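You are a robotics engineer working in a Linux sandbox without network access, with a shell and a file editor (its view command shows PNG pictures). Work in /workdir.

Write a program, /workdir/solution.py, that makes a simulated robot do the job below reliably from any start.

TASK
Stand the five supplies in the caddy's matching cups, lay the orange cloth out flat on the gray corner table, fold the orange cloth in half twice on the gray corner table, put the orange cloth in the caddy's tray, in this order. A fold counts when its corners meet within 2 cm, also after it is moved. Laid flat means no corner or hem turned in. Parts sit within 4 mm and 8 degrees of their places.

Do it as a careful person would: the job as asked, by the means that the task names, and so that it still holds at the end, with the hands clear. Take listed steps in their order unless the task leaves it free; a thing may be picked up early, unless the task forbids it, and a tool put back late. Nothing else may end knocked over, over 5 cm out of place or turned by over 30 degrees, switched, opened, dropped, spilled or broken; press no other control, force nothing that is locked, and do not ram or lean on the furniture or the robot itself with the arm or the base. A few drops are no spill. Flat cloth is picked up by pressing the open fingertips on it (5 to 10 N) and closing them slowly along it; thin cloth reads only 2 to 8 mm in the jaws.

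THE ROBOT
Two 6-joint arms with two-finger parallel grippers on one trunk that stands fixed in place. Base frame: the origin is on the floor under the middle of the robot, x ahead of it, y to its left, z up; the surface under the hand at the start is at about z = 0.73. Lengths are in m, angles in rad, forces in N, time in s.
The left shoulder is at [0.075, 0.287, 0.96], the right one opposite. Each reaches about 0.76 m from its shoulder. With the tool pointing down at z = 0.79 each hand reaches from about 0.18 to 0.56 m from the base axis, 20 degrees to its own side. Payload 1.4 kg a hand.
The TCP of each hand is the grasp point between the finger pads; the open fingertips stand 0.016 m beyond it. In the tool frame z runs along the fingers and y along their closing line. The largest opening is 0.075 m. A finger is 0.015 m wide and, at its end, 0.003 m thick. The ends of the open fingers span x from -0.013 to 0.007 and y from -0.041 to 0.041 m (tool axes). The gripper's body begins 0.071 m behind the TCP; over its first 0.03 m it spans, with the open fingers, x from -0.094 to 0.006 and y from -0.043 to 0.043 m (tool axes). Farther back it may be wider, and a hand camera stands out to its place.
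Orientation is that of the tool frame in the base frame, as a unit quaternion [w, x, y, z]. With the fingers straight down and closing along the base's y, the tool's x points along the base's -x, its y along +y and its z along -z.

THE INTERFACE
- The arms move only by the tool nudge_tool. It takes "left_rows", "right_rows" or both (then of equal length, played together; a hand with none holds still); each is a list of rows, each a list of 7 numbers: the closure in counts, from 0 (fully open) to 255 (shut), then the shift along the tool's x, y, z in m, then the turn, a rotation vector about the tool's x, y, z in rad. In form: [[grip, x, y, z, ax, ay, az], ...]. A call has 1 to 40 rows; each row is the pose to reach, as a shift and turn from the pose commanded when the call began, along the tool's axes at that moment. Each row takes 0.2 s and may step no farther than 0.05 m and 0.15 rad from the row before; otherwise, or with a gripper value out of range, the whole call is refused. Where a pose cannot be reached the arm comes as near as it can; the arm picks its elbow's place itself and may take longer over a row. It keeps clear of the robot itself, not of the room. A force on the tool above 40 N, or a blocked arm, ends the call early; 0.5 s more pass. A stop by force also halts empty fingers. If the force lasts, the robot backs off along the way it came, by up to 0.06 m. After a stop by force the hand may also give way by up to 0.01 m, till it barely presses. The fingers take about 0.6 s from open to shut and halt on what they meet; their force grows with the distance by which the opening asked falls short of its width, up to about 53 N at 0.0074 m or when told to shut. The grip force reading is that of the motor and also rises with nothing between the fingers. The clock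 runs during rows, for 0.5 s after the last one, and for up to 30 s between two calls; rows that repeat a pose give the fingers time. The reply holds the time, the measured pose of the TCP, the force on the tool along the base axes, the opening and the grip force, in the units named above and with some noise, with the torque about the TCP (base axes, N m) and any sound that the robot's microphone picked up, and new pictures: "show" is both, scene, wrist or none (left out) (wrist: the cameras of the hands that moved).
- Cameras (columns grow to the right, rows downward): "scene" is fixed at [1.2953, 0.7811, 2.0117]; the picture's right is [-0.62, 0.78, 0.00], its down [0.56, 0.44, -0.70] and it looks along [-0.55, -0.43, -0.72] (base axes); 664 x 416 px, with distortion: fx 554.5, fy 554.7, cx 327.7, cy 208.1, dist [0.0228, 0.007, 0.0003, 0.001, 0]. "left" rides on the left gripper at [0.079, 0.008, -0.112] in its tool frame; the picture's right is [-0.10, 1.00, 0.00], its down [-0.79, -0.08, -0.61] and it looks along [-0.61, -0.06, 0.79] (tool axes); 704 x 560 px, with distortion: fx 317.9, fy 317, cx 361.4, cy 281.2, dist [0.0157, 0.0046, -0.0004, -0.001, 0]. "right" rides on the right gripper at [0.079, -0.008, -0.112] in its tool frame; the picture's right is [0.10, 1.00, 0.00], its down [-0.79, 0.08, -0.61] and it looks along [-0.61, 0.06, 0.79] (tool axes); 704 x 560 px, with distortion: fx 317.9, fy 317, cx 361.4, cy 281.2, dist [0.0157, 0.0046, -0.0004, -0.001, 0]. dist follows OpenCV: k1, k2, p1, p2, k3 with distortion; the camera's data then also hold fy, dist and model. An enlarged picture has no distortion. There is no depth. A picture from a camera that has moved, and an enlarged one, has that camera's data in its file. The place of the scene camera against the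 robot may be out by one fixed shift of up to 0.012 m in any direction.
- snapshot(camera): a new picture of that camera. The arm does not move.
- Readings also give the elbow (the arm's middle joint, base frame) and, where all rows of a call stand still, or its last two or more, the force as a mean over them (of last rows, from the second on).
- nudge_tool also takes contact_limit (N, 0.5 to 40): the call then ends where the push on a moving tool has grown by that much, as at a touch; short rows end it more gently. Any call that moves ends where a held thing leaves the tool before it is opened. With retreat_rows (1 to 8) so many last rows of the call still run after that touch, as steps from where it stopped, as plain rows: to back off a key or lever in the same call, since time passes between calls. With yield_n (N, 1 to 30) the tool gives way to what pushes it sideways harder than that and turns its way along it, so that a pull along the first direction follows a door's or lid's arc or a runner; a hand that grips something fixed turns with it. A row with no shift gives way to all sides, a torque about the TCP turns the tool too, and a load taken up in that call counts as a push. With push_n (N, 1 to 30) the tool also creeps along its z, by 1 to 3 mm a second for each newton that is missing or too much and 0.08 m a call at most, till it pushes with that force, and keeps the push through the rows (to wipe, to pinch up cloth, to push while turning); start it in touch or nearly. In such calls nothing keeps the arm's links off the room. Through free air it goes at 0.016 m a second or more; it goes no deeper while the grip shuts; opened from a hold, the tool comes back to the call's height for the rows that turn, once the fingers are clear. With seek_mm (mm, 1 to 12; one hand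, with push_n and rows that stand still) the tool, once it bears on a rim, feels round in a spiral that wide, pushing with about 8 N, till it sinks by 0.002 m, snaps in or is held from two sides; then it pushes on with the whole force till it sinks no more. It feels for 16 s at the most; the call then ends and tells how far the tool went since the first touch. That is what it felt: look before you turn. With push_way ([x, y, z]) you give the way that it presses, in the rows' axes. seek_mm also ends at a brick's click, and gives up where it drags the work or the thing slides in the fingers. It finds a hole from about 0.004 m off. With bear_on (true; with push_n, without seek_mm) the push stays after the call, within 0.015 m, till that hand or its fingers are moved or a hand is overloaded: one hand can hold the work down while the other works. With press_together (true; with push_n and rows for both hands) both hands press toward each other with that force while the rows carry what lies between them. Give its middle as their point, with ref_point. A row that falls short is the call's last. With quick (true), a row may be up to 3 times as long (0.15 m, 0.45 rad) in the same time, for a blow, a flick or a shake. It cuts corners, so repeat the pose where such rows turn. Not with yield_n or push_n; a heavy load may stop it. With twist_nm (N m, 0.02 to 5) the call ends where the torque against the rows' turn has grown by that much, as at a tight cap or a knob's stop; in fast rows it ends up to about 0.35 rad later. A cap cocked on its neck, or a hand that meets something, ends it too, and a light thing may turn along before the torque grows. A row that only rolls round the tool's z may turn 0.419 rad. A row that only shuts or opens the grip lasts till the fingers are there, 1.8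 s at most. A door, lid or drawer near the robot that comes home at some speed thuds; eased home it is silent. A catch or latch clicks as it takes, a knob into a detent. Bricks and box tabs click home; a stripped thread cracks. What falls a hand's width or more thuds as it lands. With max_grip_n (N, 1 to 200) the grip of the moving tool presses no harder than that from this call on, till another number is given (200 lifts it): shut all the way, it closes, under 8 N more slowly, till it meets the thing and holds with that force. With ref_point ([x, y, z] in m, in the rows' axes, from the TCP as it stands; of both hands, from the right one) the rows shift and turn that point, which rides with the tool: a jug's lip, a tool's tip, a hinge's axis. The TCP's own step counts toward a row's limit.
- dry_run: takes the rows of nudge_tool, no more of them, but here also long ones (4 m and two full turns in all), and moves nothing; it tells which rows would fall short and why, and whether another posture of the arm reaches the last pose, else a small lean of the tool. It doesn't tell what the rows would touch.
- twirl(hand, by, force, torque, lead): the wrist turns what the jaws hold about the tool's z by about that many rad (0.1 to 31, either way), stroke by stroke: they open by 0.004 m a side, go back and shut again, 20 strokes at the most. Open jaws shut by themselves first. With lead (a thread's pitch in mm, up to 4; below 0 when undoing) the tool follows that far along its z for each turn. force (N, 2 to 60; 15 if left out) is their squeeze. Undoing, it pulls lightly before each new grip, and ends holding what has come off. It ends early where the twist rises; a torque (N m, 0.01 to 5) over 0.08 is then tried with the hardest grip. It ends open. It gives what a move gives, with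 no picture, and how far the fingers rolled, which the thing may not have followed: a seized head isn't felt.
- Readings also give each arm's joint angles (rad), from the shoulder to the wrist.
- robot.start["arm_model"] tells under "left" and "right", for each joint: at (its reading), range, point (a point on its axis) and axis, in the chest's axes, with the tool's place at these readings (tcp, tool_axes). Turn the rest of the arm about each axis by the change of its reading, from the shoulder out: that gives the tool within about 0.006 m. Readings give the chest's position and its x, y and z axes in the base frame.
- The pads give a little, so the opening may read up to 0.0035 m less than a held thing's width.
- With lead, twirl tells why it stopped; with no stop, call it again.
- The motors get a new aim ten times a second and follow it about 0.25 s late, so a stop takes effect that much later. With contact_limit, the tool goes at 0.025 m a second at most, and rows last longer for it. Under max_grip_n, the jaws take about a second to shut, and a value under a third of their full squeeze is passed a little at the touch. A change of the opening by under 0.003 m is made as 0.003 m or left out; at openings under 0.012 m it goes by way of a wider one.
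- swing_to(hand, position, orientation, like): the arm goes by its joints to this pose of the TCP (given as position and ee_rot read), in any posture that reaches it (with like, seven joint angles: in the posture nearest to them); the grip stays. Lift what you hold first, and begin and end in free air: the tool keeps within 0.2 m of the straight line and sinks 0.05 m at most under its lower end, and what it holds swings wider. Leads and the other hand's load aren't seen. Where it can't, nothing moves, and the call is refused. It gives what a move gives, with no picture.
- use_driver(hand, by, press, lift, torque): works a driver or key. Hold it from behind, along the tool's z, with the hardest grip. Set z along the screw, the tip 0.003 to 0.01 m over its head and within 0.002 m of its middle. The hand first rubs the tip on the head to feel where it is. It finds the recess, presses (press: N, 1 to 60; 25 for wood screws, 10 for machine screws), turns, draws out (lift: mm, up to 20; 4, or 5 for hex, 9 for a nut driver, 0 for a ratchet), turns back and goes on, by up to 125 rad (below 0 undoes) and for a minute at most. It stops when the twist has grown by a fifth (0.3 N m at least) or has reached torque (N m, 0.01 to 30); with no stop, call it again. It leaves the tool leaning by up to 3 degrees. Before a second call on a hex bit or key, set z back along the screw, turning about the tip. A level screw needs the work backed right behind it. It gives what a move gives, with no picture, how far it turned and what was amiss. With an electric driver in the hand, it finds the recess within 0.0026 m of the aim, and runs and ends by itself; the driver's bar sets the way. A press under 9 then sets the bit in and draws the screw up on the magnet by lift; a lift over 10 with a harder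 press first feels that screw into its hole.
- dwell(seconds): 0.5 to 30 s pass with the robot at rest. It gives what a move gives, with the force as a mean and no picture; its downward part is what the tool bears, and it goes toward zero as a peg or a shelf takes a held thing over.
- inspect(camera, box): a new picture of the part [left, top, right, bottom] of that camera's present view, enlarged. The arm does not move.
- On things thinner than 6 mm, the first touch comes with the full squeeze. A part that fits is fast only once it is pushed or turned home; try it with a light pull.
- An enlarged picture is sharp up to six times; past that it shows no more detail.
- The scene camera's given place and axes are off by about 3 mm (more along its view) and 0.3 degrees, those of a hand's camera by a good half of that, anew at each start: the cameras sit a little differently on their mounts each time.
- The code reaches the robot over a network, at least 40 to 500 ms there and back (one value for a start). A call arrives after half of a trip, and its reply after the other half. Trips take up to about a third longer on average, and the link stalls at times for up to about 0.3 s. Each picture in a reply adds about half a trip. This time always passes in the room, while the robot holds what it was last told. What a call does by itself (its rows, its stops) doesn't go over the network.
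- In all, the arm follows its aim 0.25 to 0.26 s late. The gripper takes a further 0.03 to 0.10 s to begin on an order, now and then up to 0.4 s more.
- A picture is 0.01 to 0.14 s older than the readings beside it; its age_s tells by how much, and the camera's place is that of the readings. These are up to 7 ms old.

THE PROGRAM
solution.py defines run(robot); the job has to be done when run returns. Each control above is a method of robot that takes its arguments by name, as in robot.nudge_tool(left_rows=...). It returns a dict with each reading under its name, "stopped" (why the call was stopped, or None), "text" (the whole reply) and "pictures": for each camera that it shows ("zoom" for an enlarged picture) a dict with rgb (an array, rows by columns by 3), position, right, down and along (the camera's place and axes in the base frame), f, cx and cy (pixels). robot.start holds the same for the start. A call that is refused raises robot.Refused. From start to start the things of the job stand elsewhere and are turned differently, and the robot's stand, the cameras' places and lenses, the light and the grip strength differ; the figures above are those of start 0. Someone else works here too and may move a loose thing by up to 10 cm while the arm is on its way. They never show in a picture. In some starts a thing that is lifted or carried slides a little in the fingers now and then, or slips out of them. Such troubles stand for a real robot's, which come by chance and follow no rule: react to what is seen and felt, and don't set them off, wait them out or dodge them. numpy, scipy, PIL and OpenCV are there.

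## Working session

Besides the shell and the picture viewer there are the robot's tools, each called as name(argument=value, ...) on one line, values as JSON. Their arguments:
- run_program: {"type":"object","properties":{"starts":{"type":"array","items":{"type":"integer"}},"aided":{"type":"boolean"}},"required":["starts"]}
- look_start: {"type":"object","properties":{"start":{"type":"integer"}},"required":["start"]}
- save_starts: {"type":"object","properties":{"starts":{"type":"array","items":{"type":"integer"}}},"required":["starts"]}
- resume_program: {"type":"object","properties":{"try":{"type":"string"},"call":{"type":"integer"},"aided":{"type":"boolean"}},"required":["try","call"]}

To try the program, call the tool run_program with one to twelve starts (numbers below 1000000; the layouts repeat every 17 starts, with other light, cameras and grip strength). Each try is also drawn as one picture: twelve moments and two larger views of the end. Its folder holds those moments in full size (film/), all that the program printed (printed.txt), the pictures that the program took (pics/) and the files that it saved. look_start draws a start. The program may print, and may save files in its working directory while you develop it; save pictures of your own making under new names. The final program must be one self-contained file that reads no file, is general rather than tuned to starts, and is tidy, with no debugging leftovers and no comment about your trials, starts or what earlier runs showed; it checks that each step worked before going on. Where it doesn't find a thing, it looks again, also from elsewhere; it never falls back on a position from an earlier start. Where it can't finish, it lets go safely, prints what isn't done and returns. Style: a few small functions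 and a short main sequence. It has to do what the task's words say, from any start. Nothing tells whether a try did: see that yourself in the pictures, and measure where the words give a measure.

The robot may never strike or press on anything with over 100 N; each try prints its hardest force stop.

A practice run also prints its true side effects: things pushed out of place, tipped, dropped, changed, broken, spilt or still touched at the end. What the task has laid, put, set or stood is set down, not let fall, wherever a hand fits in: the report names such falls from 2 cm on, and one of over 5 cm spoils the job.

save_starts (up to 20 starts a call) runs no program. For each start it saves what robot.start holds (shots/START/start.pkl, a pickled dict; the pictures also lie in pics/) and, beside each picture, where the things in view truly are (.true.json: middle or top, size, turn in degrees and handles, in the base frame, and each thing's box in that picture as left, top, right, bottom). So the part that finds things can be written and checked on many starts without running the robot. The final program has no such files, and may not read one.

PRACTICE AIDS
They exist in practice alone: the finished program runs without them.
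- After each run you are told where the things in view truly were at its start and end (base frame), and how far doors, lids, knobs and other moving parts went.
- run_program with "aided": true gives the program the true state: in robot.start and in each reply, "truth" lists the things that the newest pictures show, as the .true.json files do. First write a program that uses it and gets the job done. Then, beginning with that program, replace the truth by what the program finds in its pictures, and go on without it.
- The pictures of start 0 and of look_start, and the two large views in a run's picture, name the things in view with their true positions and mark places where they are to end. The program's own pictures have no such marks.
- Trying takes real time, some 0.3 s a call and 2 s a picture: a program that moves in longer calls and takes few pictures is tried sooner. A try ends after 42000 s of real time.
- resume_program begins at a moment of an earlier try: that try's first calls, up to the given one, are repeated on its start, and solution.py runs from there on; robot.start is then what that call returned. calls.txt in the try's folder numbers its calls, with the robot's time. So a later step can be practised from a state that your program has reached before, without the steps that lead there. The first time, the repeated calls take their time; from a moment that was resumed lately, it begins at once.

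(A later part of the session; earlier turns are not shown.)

```bash
cd /workdir; ls; ls dev src; wc -l src/* solution.py
```

```text
dev
pics
runs
shots
solution.py
src
start0
dev:
base17.py
base18.py
base19.py
cal.pkl
core.py
dbg.py
exp1.py
exp10.py
exp11.py
exp12.py
exp13.py
exp14.py
exp15.py
exp16.py
exp17.py
exp18.py
exp19.py
exp2.py
exp3.py
exp4.py
exp5.py
exp6.py
exp7.py
exp8.py
exp9.py
fit3.pkl
free3.pkl
g1.py
lib0.py
lint.py
load.py
m1.py
m10.py
m11.py
m12.py
m2.py
m3.py
m4.py
m5.py
m6.py
m7.py
m8.py
m9.py
mk.sh
mock.py
ortho.py
prog.py
s1.png
s2.png
sheet.py
sim.py
sup.py
t1.py
t2.py
u1.py
u2.py
u3.py
u4.py
u5.py
u6.py
u7.py
u8.py
u9.py
v1.py
v2.py
v3.py
v4.py
v5.py
w1.py
w2.py
w3.py
w4.py
w5.py
x1.py
x2.py
x3.py
x4.py
x5.py
x6.py
x7.py
x8.py
x9.py
y1.py

src:
a_base.py
b_find.py
c_plan.py
d_supplies.py
e_see.py
f_cloth.py
   570 src/a_base.py
   162 src/b_find.py
   109 src/c_plan.py
   241 src/d_supplies.py
    59 src/e_see.py
   129 src/f_cloth.py
  1465 solution.py
  2735 total
```

```bash
cd /workdir; cat src/a_base.py
```

```text
"""Stands five supplies in a caddy's cups, lays a cloth flat, folds it twice and puts it in the caddy's tray.

Everything is found with the hand cameras. The caddy doubles as the calibration target of both arms.
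A pose is a pair (position, axes as the columns of a matrix) in the base frame.
"""
import contextlib
import copy
import itertools

import cv2
import numpy as np
from scipy.linalg import block_diag
from scipy.ndimage import gaussian_filter1d, map_coordinates
from scipy.optimize import least_squares
from scipy.spatial import ConvexHull
from scipy.spatial.transform import Rotation

TABLE = .73
TRANSIT = TABLE + .2
UP = np.array([0., 0., 1.])
FULL_OPENING = .075
FINGERTIP = .016
CAMERA = np.array([.079, 0, -.112])
HUES = dict(red=(2, 14, .3), yellow=(52, 12, .4), green=(125, 38, .15),  # hue, spread, least saturation
            teal=(186, 17, .2), blue=(218, 16, .3), purple=(266, 24, .25))


class Failed(Exception):
    """A step did not work."""


# ---------------------------------------------------------------- geometry

def turn(vector):
    return Rotation.from_rotvec(vector).as_matrix()


def turn_of(matrix):
    return Rotation.from_matrix(matrix).as_rotvec()


def norm(v):
    return np.linalg.norm(v, axis=-1)


def unit(v):
    return v / (norm(v)[..., None] + 1e-12)


def way(heading):
    return np.array([np.cos(heading), np.sin(heading), 0.])


def heading_of(v):
    return np.arctan2(v[1], v[0])


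def level(point, z):
    return np.array([point[0], point[1], z])


def hand_axes(heading, tilt=0.):
    """Tool axes with the fingers down, leaning toward `heading` by `tilt`, and the camera behind them."""
    return turn(heading * UP) @ np.diag([-1., 1., -1.]) @ turn([0, -tilt, 0])


def frame_of(axis, side):
    """Axes with z along `axis` and y as near to `side` as can be."""
    x = unit(np.cross(side, axis))
    return np.transpose([x, np.cross(unit(axis), x), unit(axis)])


def raised(pose, by):
    return pose[0] + by * UP, pose[1]


def twisted(pose, twist):
    return pose[0] + twist[:3], turn(twist[3:]) @ pose[1]


def between(a, b, share):
    return a[0] + share * (b[0] - a[0]), a[1] @ turn(share * turn_of(a[1].T @ b[1]))


def apart(a, b):
    """How far two poses differ, a turn of 1 rad counting as 6 cm."""
    return norm(a[0] - b[0]) + .06 * norm(turn_of(a[1].T @ b[1]))


def lever(point, pivot):
    """Maps a small shift and turn about `pivot` to the twist that it gives at `point`."""
    return np.block([[np.eye(3), np.cross(point - pivot, np.eye(3))], [np.zeros((3, 3)), np.eye(3)]])


def cross_entropy(score, mean, cov, floor, rounds, count=600):
    """Maximises score(samples, round) by refitting a Gaussian to its best samples."""
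    rng = np.random.default_rng(0)
    for step in range(rounds):
        samples = rng.multivariate_normal(mean, cov, count)
        best = samples[np.argsort(-score(samples, step))[:count // 25]]
        mean, cov = best.mean(0), 1.5 * np.cov(best.T) + np.diag(np.square(floor))
    return mean


# ---------------------------------------------------------------- the robot

def box(x, y, z):
    return np.array(list(itertools.product(x, y, z)))


def hand_parts(opening):
    """The corners of the hand's convex parts in the tool frame: fingertips, finger roots, plate, motors and camera."""
    knuckle = box((-.035, .007), (0, .008), [-.012])
    tip = np.r_[box((-.013, .005), (0, .003), [FINGERTIP]), knuckle]
    root = np.r_[knuckle, box((-.098, .007), (0, .025), (-.05, -.06))]
    return [(part + [0, opening / 2, 0]) * [1, side, 1] for part in (tip, root) for side in (1, -1)] + [
        box((-.098, .007), (-.045, .045), (-.061, -.1)), box((-.11, .02), (-.065, .065), (-.13, -.22)),
        np.r_[CAMERA + box((-.012, .012), (-.02, .02), (-.012, .012)), box([0], (-.02, .02), (-.085, -.125))]]


class Arm:
    """One arm: its kinematics, its latest readings and how far these are from the truth."""
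    JOINTS = [0, 1, 3, 4, 5, 6]
    MASSES = np.array([1.4, 1., .45, .4, .7])
    SAG = np.array([0, .4, .4, 8, 13, 0]) * 1e-3
    STIFFNESS = np.array([80, 80, 80, 20, 10, 10])
    BACKLASH = np.array([1.7, .4, 0, .3, .5, .8]) * 1e-3

    def __init__(self, side, start, errors):
        model, chest = start['arm_model'][side], np.array(start['chest position'])
        self.side, self.errors = side, errors
        self.zero, self.limits, points, axes = (np.array(model[k])[self.JOINTS] for k in ('at', 'range', 'point', 'axis'))
        self.points, self.axes = points + chest, unit(axes)
        self.tool = model['tcp'] + chest, Rotation.from_matrix(np.transpose(model['tool_axes'])).as_matrix()
        self.limits[2, 0] = .38  # keeps the elbow from straightening
        self.shoulder, self.opening = self.points[0], FULL_OPENING
        self.q, self.last_way = self.zero, np.zeros(6)
        self.read(start)

    def read(self, reply):
        q = np.array(reply[self.side + '_joint angles'])[self.JOINTS]
        self.last_way = np.where(abs(q - self.q) > .002, np.sign(q - self.q), self.last_way)
        self.q, self.width, self.push = q, reply[self.side + '_width'], reply[self.side + '_wrist_force'][2]
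        w, *xyz = reply[self.side + '_ee_rot']
        self.reading = np.array(reply[self.side + '_position']), Rotation.from_quat([*xyz, w]).as_matrix()

    def chain(self, q):
        """The tool's pose, and a point on and the direction of each joint's axis."""
        axes, shift, points, lines = np.eye(3), np.zeros(3), [], []
        for line, point, angle in zip(self.axes, self.points, q - self.zero):
            points.append(axes @ point + shift)
            lines.append(axes @ line)
            axes = axes @ cv2.Rodrigues(line * angle)[0]
            shift = points[-1] - axes @ point
        return (axes @ self.tool[0] + shift, axes @ self.tool[1]), np.array(points), np.array(lines)

    def solve(self, pose, q=None, margin=.07):
        """Joint angles that reach the pose (near q, if that is given), or None."""
        if q is None:
            swing = heading_of(pose[0] - self.shoulder) - heading_of(self.tool[0] - self.shoulder)
            q = np.r_[self.zero[0] + swing * self.axes[0, 2], .6, 1.4, 1., self.zero[4], 0]
        for _ in range(25):
            (p, axes), points, lines = self.chain(q)
            miss = np.r_[pose[0] - p, cv2.Rodrigues(pose[1] @ axes.T)[0].ravel()]
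            if abs(miss).max() < 5e-4:
                return q
            jacobian = np.c_[np.cross(lines, p - points), lines]
            step = np.linalg.solve(jacobian @ jacobian.T + 2e-4 * np.eye(6), jacobian @ miss)
            q = np.clip(q + step * min(1, .6 / abs(step).max()), self.limits[:, 0] + margin, self.limits[:, 1] - margin)
        return None

    def reaches(self, pose, margin=.1):
        """Whether the tool can truly be brought to the pose, with the joints so far from their ends."""
        q = self.solve(pose, margin=0)
        return q is not None and self.solve(twisted(pose, -self.error_at(q)), q, margin) is not None

    def leaned(self, pose):
        """The pose with the fingers swung outward just enough to be in reach."""
        axis = np.cross(way(heading_of(pose[0] - self.shoulder)), UP)
        options = ((pose[0], turn(angle * axis) @ pose[1]) for angle in np.arange(0, 1, .1))
        return next((option for option in options if self.reaches(option, .12)), pose)

    def route(self, pose, height):
        """Poses that lead straight up to `height`, across as the joints would go, and straight down to the pose."""
        ends = [[self.leaned((level(p, max(p[2], z)), axes)) for z in (min(p[2] + .04, height), height)] for p, axes in (self.pose, pose)]
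        a, b = (self.solve(end[1], margin=0) for end in ends)
        across = [] if a is None or b is None else [self.chain(a + share * (b - a))[0] for share in (.25, .5, .75)]
        stops = ends[0] + [self.leaned((level(p, max(p[2], height)), axes)) for p, axes in across] + ends[1][::-1] + [pose]
        return [b for a, b in zip([self.pose] + stops, stops) if apart(a, b) > .001] or [pose]

    def reading_after(self, turns):
        """What the reading will be once the joints have turned by so much."""
        (p, axes), (q, turned) = self.chain(self.q)[0], self.chain(self.q + turns)[0]
        return self.reading[0] + q - p, turned @ axes.T @ self.reading[1]

    def straining(self, force):
        """The reading to aim for so that the soft joints push on what the fingertips touch with this force."""
        (p, axes), points, lines = self.chain(self.q)
        return self.reading_after(np.cross(lines, p + FINGERTIP * axes[:, 2] - points) @ force / self.STIFFNESS)

    def steering(self, point, shift):
        """The reading that shifts a point riding with the hand: by the wrist alone if only x and y are given,
        and never by the elbow, which moves in jerks."""
        _, points, lines = self.chain(self.q)
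        used = [0, 0, 0, 1, 1, 0] if len(shift) == 2 else [1, 1, 0, 1, 0, 0]
        return self.reading_after(shift @ np.linalg.pinv(np.cross(lines, point - points)[:, :len(shift)] * np.c_[used]))

    def shapes(self):
        p, axes = self.pose
        return [p + part @ axes.T for part in hand_parts(self.width)]

    def error_model(self, q):
        """The twist from read to true pose is known + gain @ errors (joint offsets, then the arm's seat)."""
        (p, axes), points, lines = self.chain(q)
        jacobian = np.c_[np.cross(lines, p - points), lines].T
        centres = np.array([points[1:3].mean(0), points[2:4].mean(0), points[4], points[5], p + axes @ [-.03, 0, -.09]])
        load = [(np.cross(centres[max(j - 1, 0):] - points[j], -9.81 * UP) @ lines[j]) @ self.MASSES[max(j - 1, 0):]
                for j in range(6)]
        return jacobian @ (self.SAG * load - self.BACKLASH * self.last_way), np.c_[jacobian, lever(p, self.shoulder)]

    def error_at(self, q):
        known, gain = self.error_model(q)
        return known + gain @ self.errors

    @property
    def pose(self):
        return twisted(self.reading, self.error_at(self.q))

    def readings_for(self, poses):
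        """What the readings will be when the tool truly is at these poses."""
        q, result = self.q, []
        for pose in poses:
            solved = self.solve(twisted(pose, -self.error_at(q)), q, 0)
            q = q if solved is None else solved
            result.append(twisted(pose, -self.error_at(q)))
        return result

    def rows(self, readings, opening=None):
        """The rows that lead through these readings while the fingers go evenly to the opening."""
        (p, axes), rows, spin = self.reading, [], np.zeros(3)
        openings = np.linspace(self.opening, self.opening if opening is None else opening, len(readings) + 1)[1:]
        for (position, turned), self.opening in zip(readings, openings):
            short = turn_of(axes.T @ turned)
            spin = min(short, short - 2 * np.pi * unit(short), key=lambda v: norm(v - spin))
            rows.append(np.r_[255 * np.clip(1 - self.opening / FULL_OPENING, 0, 1), (position - p) @ axes, spin].tolist())
        return rows


class Rig:
    """Both arms and one Kalman filter for the caddy's place (x, y, yaw) and the arms' errors."""
    ARM_SPREAD = [.012, .012, .012, .04, .04, .045, .015, .01, .006, .012, .018, .012]

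    def __init__(self, robot):
        self.robot, self.supplies, self.soft = robot, new_supplies(), np.zeros((0, 3))
        self.state = np.zeros(27)
        self.cov = np.diag(np.r_[.02, .02, .1, self.ARM_SPREAD, self.ARM_SPREAD]) ** 2
        self.slots = dict(left=slice(3, 15), right=slice(15, 27))
        self.left, self.right = self.arms = [Arm(side, robot.start, self.state[slot]) for side, slot in self.slots.items()]
        for arm in self.arms:  # the tool's position, unlike its axes, is read to some millimetres
            self.update(self.gain(arm, arm.error_model(arm.q)[1])[:3], np.zeros(3), np.eye(3) * .006 ** 2)

    def gain(self, arm, part):
        whole = np.zeros((6, 27))
        whole[:, self.slots[arm.side]] = part
        return whole

    def update(self, gain, surprise, noise):
        blend = self.cov @ gain.T @ np.linalg.inv(gain @ self.cov @ gain.T + noise)
        self.state += blend @ surprise
        self.cov -= blend @ gain @ self.cov
        return gain @ blend @ surprise

    @property
    def caddy(self):
        return level(self.state, TABLE), turn(self.state[2] * UP)

    def play(self, tracks, opening=None, **options):
        """One call that takes each arm through its list of readings."""
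        reply = self.robot.nudge_tool(**{arm.side + '_rows': arm.rows(track, opening) for arm, track in tracks.items()}, **options)
        for arm in self.arms:
            arm.read(reply)
        return reply

    def move(self, paths, step=.035, **options):
        """Takes each arm through its list of poses, all in step. Returns why that was cut short, or None."""
        marks = {arm: [arm.reading] + arm.readings_for(poses) for arm, poses in paths.items()}
        tracks = {arm: [] for arm in paths}
        for legs in zip(*(zip(m, m[1:]) for m in marks.values())):
            count = 1 + int(max(max(norm(b[0] - a[0]) / step, norm(turn_of(a[1].T @ b[1])) / .12) for a, b in legs))
            for arm, (a, b) in zip(paths, legs):
                tracks[arm] += [between(a, b, (k + 1) / count) for k in range(count)]
        for first in range(0, len(tracks[arm]), 26):
            part = {arm: track[first:first + 26] for arm, track in tracks.items()}
            stopped = self.play(part, **options)['stopped']
            if stopped or any(norm(arm.reading[0] - track[-1][0]) > .03 for arm, track in part.items()):
                return stopped or 'fell short'

    def allows(self, paths):
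        """Whether the robot would follow the paths without coming too near to itself."""
        rows = {arm.side + '_rows': arm.rows(arm.readings_for(poses)) for arm, poses in paths.items()}
        try:
            return 'fall short' not in self.robot.dry_run(**rows)['text']
        except self.robot.Refused:
            return False

    def settle(self, targets, within=.002, tries=4):
        """Repeats small moves till the soft arms have truly arrived."""
        for _ in range(tries):
            off = {arm: [pose] for arm, pose in targets.items() if apart(arm.pose, pose) > within}
            if off:
                self.move(off, step=.02)

    def press(self, arms, force):
        """Bears down with so many newtons more; with None, takes off whatever push the arms now have."""
        aims = {arm: arm.straining(UP * (max(arm.push, 0) if force is None else -force)) for arm in arms}
        return self.play({arm: [between(arm.reading, aims[arm], k / 4) for k in (1, 2, 3, 4)] for arm in arms})

    def set_fingers(self, arms, opening, rows=1, **options):
        return self.play({arm: [arm.reading] * rows for arm in arms}, opening, **options)

    def look(self, arm):
        return View(arm, self.play({arm: [arm.reading]}, show='wrist')['pictures'][arm.side])


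class View:
    """A hand camera's picture, undistorted, with the hand's pose and a mask of what the hand leaves free."""

    def __init__(self, arm, picture):
        self.arm, self.reading, self.error = arm, arm.reading, arm.error_model(arm.q)
        self.correction = np.zeros(6)
        p, axes = arm.reading
        self.mount = (picture['position'] - p) @ axes, axes.T @ np.transpose([picture[k] for k in ('right', 'down', 'along')])
        self.lens = np.array([[picture['f'], 0, picture['cx'] - .5],
                              [0, picture.get('fy', picture['f']), picture['cy'] - .5], [0, 0, 1]])
        self.rgb, self.whole = (cv2.undistort(image, self.lens, np.array(picture.get('dist', [0.] * 5)))
                               for image in (picture['rgb'], np.ones(picture['rgb'].shape[:2], np.uint8)))
        self.hand = [self.pixels(part) for part in hand_parts(arm.width)[:5]]
        self.free, self.maps = self.without([]).free, {}

    def without(self, shapes, hand=True):
        """The same view with these convex sets of points masked out, and its own hand too unless told otherwise."""
        view, free = copy.copy(self), self.whole.copy()
        ahead = self.pose[1] @ self.mount[1][:, 2]
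        for pixels in hand * self.hand + [self.project(points) for points in shapes if ((points - self.eye) @ ahead).min() > .02]:
            cv2.fillConvexPoly(free, cv2.convexHull(pixels.round().astype(np.int32)), 0)
        view.free, view.maps = cv2.erode(free, np.ones((5, 5), np.uint8), borderValue=0), {}
        return view

    @property
    def pose(self):
        return twisted(self.reading, self.error[0] + self.error[1] @ self.arm.errors + self.correction)

    @property
    def eye(self):
        p, axes = self.pose
        return p + axes @ self.mount[0]

    def pixels(self, local):
        seen = (local - self.mount[0]) @ self.mount[1] @ self.lens.T
        return seen[..., :2] / np.maximum(seen[..., 2:], .01)

    def project(self, points):
        p, axes = self.pose
        return self.pixels((points - p) @ axes)

    def ground(self, pixels, z=TABLE):
        """Where the pixels' rays meet the level plane at height z."""
        rays = np.c_[pixels, np.ones(len(pixels))] @ (self.pose[1] @ self.mount[1] @ np.linalg.inv(self.lens)).T
        return self.eye + rays * (z - self.eye[2]) / np.minimum(rays[:, 2:], -.05)

    def colour(self, name):
        """How surely each pixel has the named colour, from 0 to 1."""
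        if name not in self.maps:
            smooth = cv2.GaussianBlur(self.rgb, (0, 0), .7).astype(np.float32) / 255
            h, s, v = cv2.split(cv2.cvtColor(smooth, cv2.COLOR_RGB2HSV))
            if name == 'white':
                pale = v * (1 - 1.5 * s)
                share = np.clip(2.5 * pale / np.median(pale[(s < .25) & (v > .25)]) - 2.6, 0, 1)
            elif name == 'orange':  # its saturation, with the table taken as neutral gray
                h, s, v = cv2.split(cv2.cvtColor(smooth / np.median(smooth[(s < .25) & (v > .25)], 0), cv2.COLOR_RGB2HSV))
                share = s * (abs(h - 27) < 13) * (v > .65)
            else:
                hue, spread, saturation = HUES[name]
                share = np.exp(-(((h - hue + 180) % 360 - 180) / spread) ** 4)
                share *= np.clip((s - saturation) / .2, 0, 1) * np.clip(v / .08 - .5, 0, 1)
            self.maps[name] = share
        return self.maps[name] * self.free

    def layers(self, name, blur):
        """Red, green, blue and the share of the named colour or of a white label on it, blurred."""
        if (name, blur) not in self.maps:
            share = self.colour(name)
            share = np.maximum(share, .8 * self.colour('white') * cv2.dilate(share, np.ones((41, 41), np.uint8)))
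            self.maps[name, blur] = cv2.GaussianBlur(np.float32(np.dstack([self.rgb, share])), (0, 0), .8 * blur)
        return self.maps[name, blur]


def sample(image, pixels):
    return map_coordinates(image, np.moveaxis(pixels[..., ::-1], -1, 0), order=1)


def plane(z, cell, low=(.1, -.9), high=(.9, .75)):
    """A grid of points on a level plane; its rows run along x."""
    x, y = np.meshgrid(np.arange(low[0], high[0], cell), np.arange(low[1], high[1], cell), indexing='ij')
    return np.stack([x, y, np.full_like(x, z)], -1)


def look_at(point, heading, tilt, distance, lead=.28):
    """The pose from which the point is seen `lead` rad ahead of the fingers' direction."""
    axes = hand_axes(heading, tilt)
    return point - axes @ (CAMERA + distance * np.array([-np.sin(lead), 0, np.cos(lead)])), axes


# ---------------------------------------------------------------- the caddy

CUPS = dict(blue=(.0915, .0125), red=(.057, .010), yellow=(.012, .023), purple=(-.0375, .0145), white=(-.084, .020))
CUP_ROW, RIM, FLOOR = .102, .024, .004
PLATE, TRAY_END = (.107, .135), .065
CONTRAST = dict(green=(-.5, 1, -.5), blue=(0, -.7, 1), red=(1, -1, 0), yellow=(1, 0, -.3),
                purple=(.5, -.7, .7), white=(.5, 0, .5))


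def caddy_outline(eye):
    """Points, tangents and colours of the caddy's silhouette and cup rims seen from `eye`, all in its own frame."""
    (x, y), found = PLATE, []
    corners = np.array([(-x, -y, 0), (x, -y, 0), (x, TRAY_END, 0), (x, y, 0), (-x, y, 0), (-x, TRAY_END, 0), (-x, -y, 0)])
    for a, b, height in zip(corners, corners[1:], (RIM, RIM, FLOOR, FLOOR, FLOOR, RIM)):
        along = unit(b - a)
        facing = (eye - a) @ np.cross(along, UP) > 0
        for point in a + np.arange(.015, norm(b - a) - .01, .008)[:, None] * along:
            if not (facing and point[1] == -y and abs(point[0]) < .07):  # the label breaks this edge
                found.append((point + UP * (.0015 if facing else height - .0005), along, 'green'))
    for name, (x, radius) in CUPS.items():
        for out in map(way, np.arange(20) * np.pi / 10):
            found.append(([x, CUP_ROW, RIM - .0005] + out * (radius + .0011), np.cross(UP, out), name))
    return map(np.array, zip(*found))


def search_caddy(view):
    """The caddy's rough x, y and yaw by matching its plan against the view, and how well that matches."""
    cell = .005
    grid = plane(TABLE + .015, cell)
    pixels = view.project(grid)
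    layers = [2 * view.colour('green') - view.free, sum(view.colour(name) for name in CUPS if name != 'white')]
    seen = np.float32([sample(layer, pixels) for layer in layers])
    patch, results = plane(0, cell, (-.2, -.2), (.2025, .2025)), []
    for yaw in np.arange(-np.pi, np.pi, .07):
        x, y, _ = np.moveaxis(patch @ turn(yaw * UP), -1, 0)
        outside = np.maximum(abs(x) - PLATE[0], abs(y) - PLATE[1])
        cups = np.any([np.hypot(x - at, y - CUP_ROW) < radius + .008 for at, radius in CUPS.values()], 0)
        plan = np.float32([(outside < 0) * ~cups * 1. - (outside > 0) * (outside < .025), 3. * cups])
        match = sum(cv2.filter2D(a, -1, b, borderType=cv2.BORDER_CONSTANT) for a, b in zip(seen, plan))
        results.append((match.max() / (outside < 0).sum(), *grid.reshape(-1, 3)[match.argmax(), :2], yaw))
    return max(results)


def fit_caddy(view, caddy, cov):
    """The twist of the hand that lays the caddy's outline on the picture, and its covariance; or None."""
    origin, axes = caddy
    p, hand = view.pose
    points, tangents, names = caddy_outline((view.eye - origin) @ axes)
    points, tangents, edge = points @ axes.T + origin, tangents @ axes.T, names == 'green'

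    def seen(places, twists):
        return view.pixels((places - p - twists[..., None, :3]) @ turn(twists[..., 3:]) @ hand)

    across = .006 * np.cross(tangents[edge], UP)

    def overlap(twists, step):
        blur = lambda image: cv2.GaussianBlur(image, (0, 0), max(6 - step, 1.5))
        green = blur(view.colour('green') - .5 * view.free)
        total = (sample(green, seen(points[edge] - across, twists)) - sample(green, seen(points[edge] + across, twists))).sum(1)
        for name in CUPS:
            total += sample(blur(view.colour(name)), seen(points[names == name], twists)).sum(1) * (.6 if name == 'white' else 2)
        return total - .5 * (twists @ np.linalg.inv(cov) * twists).sum(1)

    twist = cross_entropy(overlap, np.zeros(6), cov, [.0007] * 3 + [.002] * 3, 8)
    weights, prior = np.array([CONTRAST[name] for name in names]), np.linalg.cholesky(np.linalg.inv(4 * cov)).T
    for reach in 6, 4, 3, 2.5:
        at = seen(points, twist)
        along = unit(seen(points + 1e-4 * tangents, twist) - at)
        targets, normals, ok = trace(view, at, along, reach, weights, ~edge)

        def misses(x):
            return ((seen(points, x) - targets) * normals).sum(1)[ok]

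        fit = least_squares(lambda x: np.r_[misses(x), .5 * prior @ x], twist, loss='cauchy', f_scale=max(.4, reach / 8), x_scale=.01)
        twist = fit.x
    good = abs(misses(twist)) < 1.2
    visible = sample(view.free, at) > .9
    if good.sum() < max(30, .45 * visible.sum()) or (~edge[ok] & good).sum() < .17 * (visible & ~edge).sum() - 4:
        return None
    return twist, .6 ** 2 * np.linalg.inv(fit.jac.T @ fit.jac)


def trace(view, at, along, reach, weights=None, ridge=None):
    """Looks across each point of an outline for any edge nearby, or for a falling edge or a ridge of weighted colours."""
    normals = along[:, ::-1] * [-1, 1]
    offsets = np.arange(-reach - 4, reach + 4.01, .125)
    line = at[:, None] + normals[:, None] * offsets[:, None]
    image = view.rgb.astype(np.float32)
    values = sum(cv2.remap(image, np.float32(line + k * along[:, None]), None, cv2.INTER_CUBIC) for k in (-1, 0, 1)) / 3
    slope, bend = 8 * gaussian_filter1d(values, 7, 1, 1), 64 * gaussian_filter1d(values, 10, 1, 2)
    strength = norm(slope) if weights is None else -(np.where(ridge[:, None, None], bend, slope) * weights[:, None]).sum(2)
    strength = strength[:, 32:-32]
    best = strength.argmax(1)
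    ok = (strength.max(1) > 3) & (best > 0) & (best < strength.shape[1] - 1) & (sample(view.free, line).min(1) > 0)
    return at + normals * offsets[32 + best, None], normals, ok


def sight_caddy(rig, views, in_front=()):
    """Refines the filter and the views' own poses by the caddy in them, searching the first anew if that has moved."""
    noise = np.diag([.001] * 3 + [.0025] * 3) ** 2
    place, cov = rig.state[:3], rig.cov.copy()
    in_front = [*in_front, *(s.surface(s.in_cup(rig.caddy)) for s in rig.supplies if s.done)]
    for anew in (False, True) if place.any() else (True,):
        if anew:
            match, *place = search_caddy(views[0])
            if match < .3:
                return False
            cov[:3], cov[:, :3] = 0, 0
            cov[:3, :3] = np.diag([.012, .012, .07]) ** 2
        origin, sightings = level(place, TABLE), []
        for view in views:
            gain = rig.gain(view.arm, view.error[1])
            gain[:, :3] = -lever(view.pose[0], origin)[:, [0, 1, 5]]
            expected = gain @ cov @ gain.T + noise
            clear = view.without(in_front + [shape for other in rig.arms if other is not view.arm for shape in other.shapes()])
            fit = fit_caddy(clear, (origin, turn(place[2] * UP)), expected + 4 * noise)
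            if fit and (anew or fit[0] @ np.linalg.solve(expected + fit[1], fit[0]) < 40):
                sightings.append((view, gain, fit[0], noise + fit[1]))
        if sightings:
            seen, gains, twists, noises = zip(*sightings)
            rig.state[:3], rig.cov = place, cov
            explained = rig.update(np.concatenate(gains), np.concatenate(twists), block_diag(*noises))
            for view, correction in zip(seen, twists - explained.reshape(-1, 6)):
                view.correction = correction
            return True
    return False


def visit(rig, arm, poses):
    """Takes the arm to the first of the poses that it can reach; tells whether there was one."""
    for pose in poses:
        path = arm.reaches(pose, .07) and {arm: arm.route(pose, TRANSIT)}
        if path and rig.allows(path):
            rig.move(path, step=.045)
            return True
    return False


def park(rig, *arms):
    """Raises the hands and takes them to their own sides."""
    homes = {arm: (np.array([.28, 1.4 * arm.shoulder[1], 1.02]), hand_axes(0)) for arm in arms}
    rig.move({arm: [arm.leaned((level(arm.pose[0], max(arm.pose[0][2], .96)), arm.pose[1])), homes[arm]] for arm in arms}, step=.045)


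def calibrate(rig, arm):
    """Views the caddy from several sides, till its place and this arm's errors are known."""
    sightings = 0
    for swing, tilt, shift in (0, .2, 0), (.9, .15, .15), (-.9, .15, -.15), (0, .6, .3), (.5, .45, -.3), (-.5, .45, 0), (0, 0, 0):
        point = rig.caddy[0] if rig.state[:3].any() else np.array([.42, -.18 + shift, TABLE])
        heading = heading_of(point - arm.shoulder)
        if visit(rig, arm, (look_at(point, heading + swing * less, tilt + more, .37)
                            for less in (1, .6) for more in (0, .2, -.2, -.4, .4))):
            sightings += sight_caddy(rig, [rig.look(arm)])
        if sightings == 4:
            return
    if sightings < 2:
        raise Failed('the caddy was not found')
```

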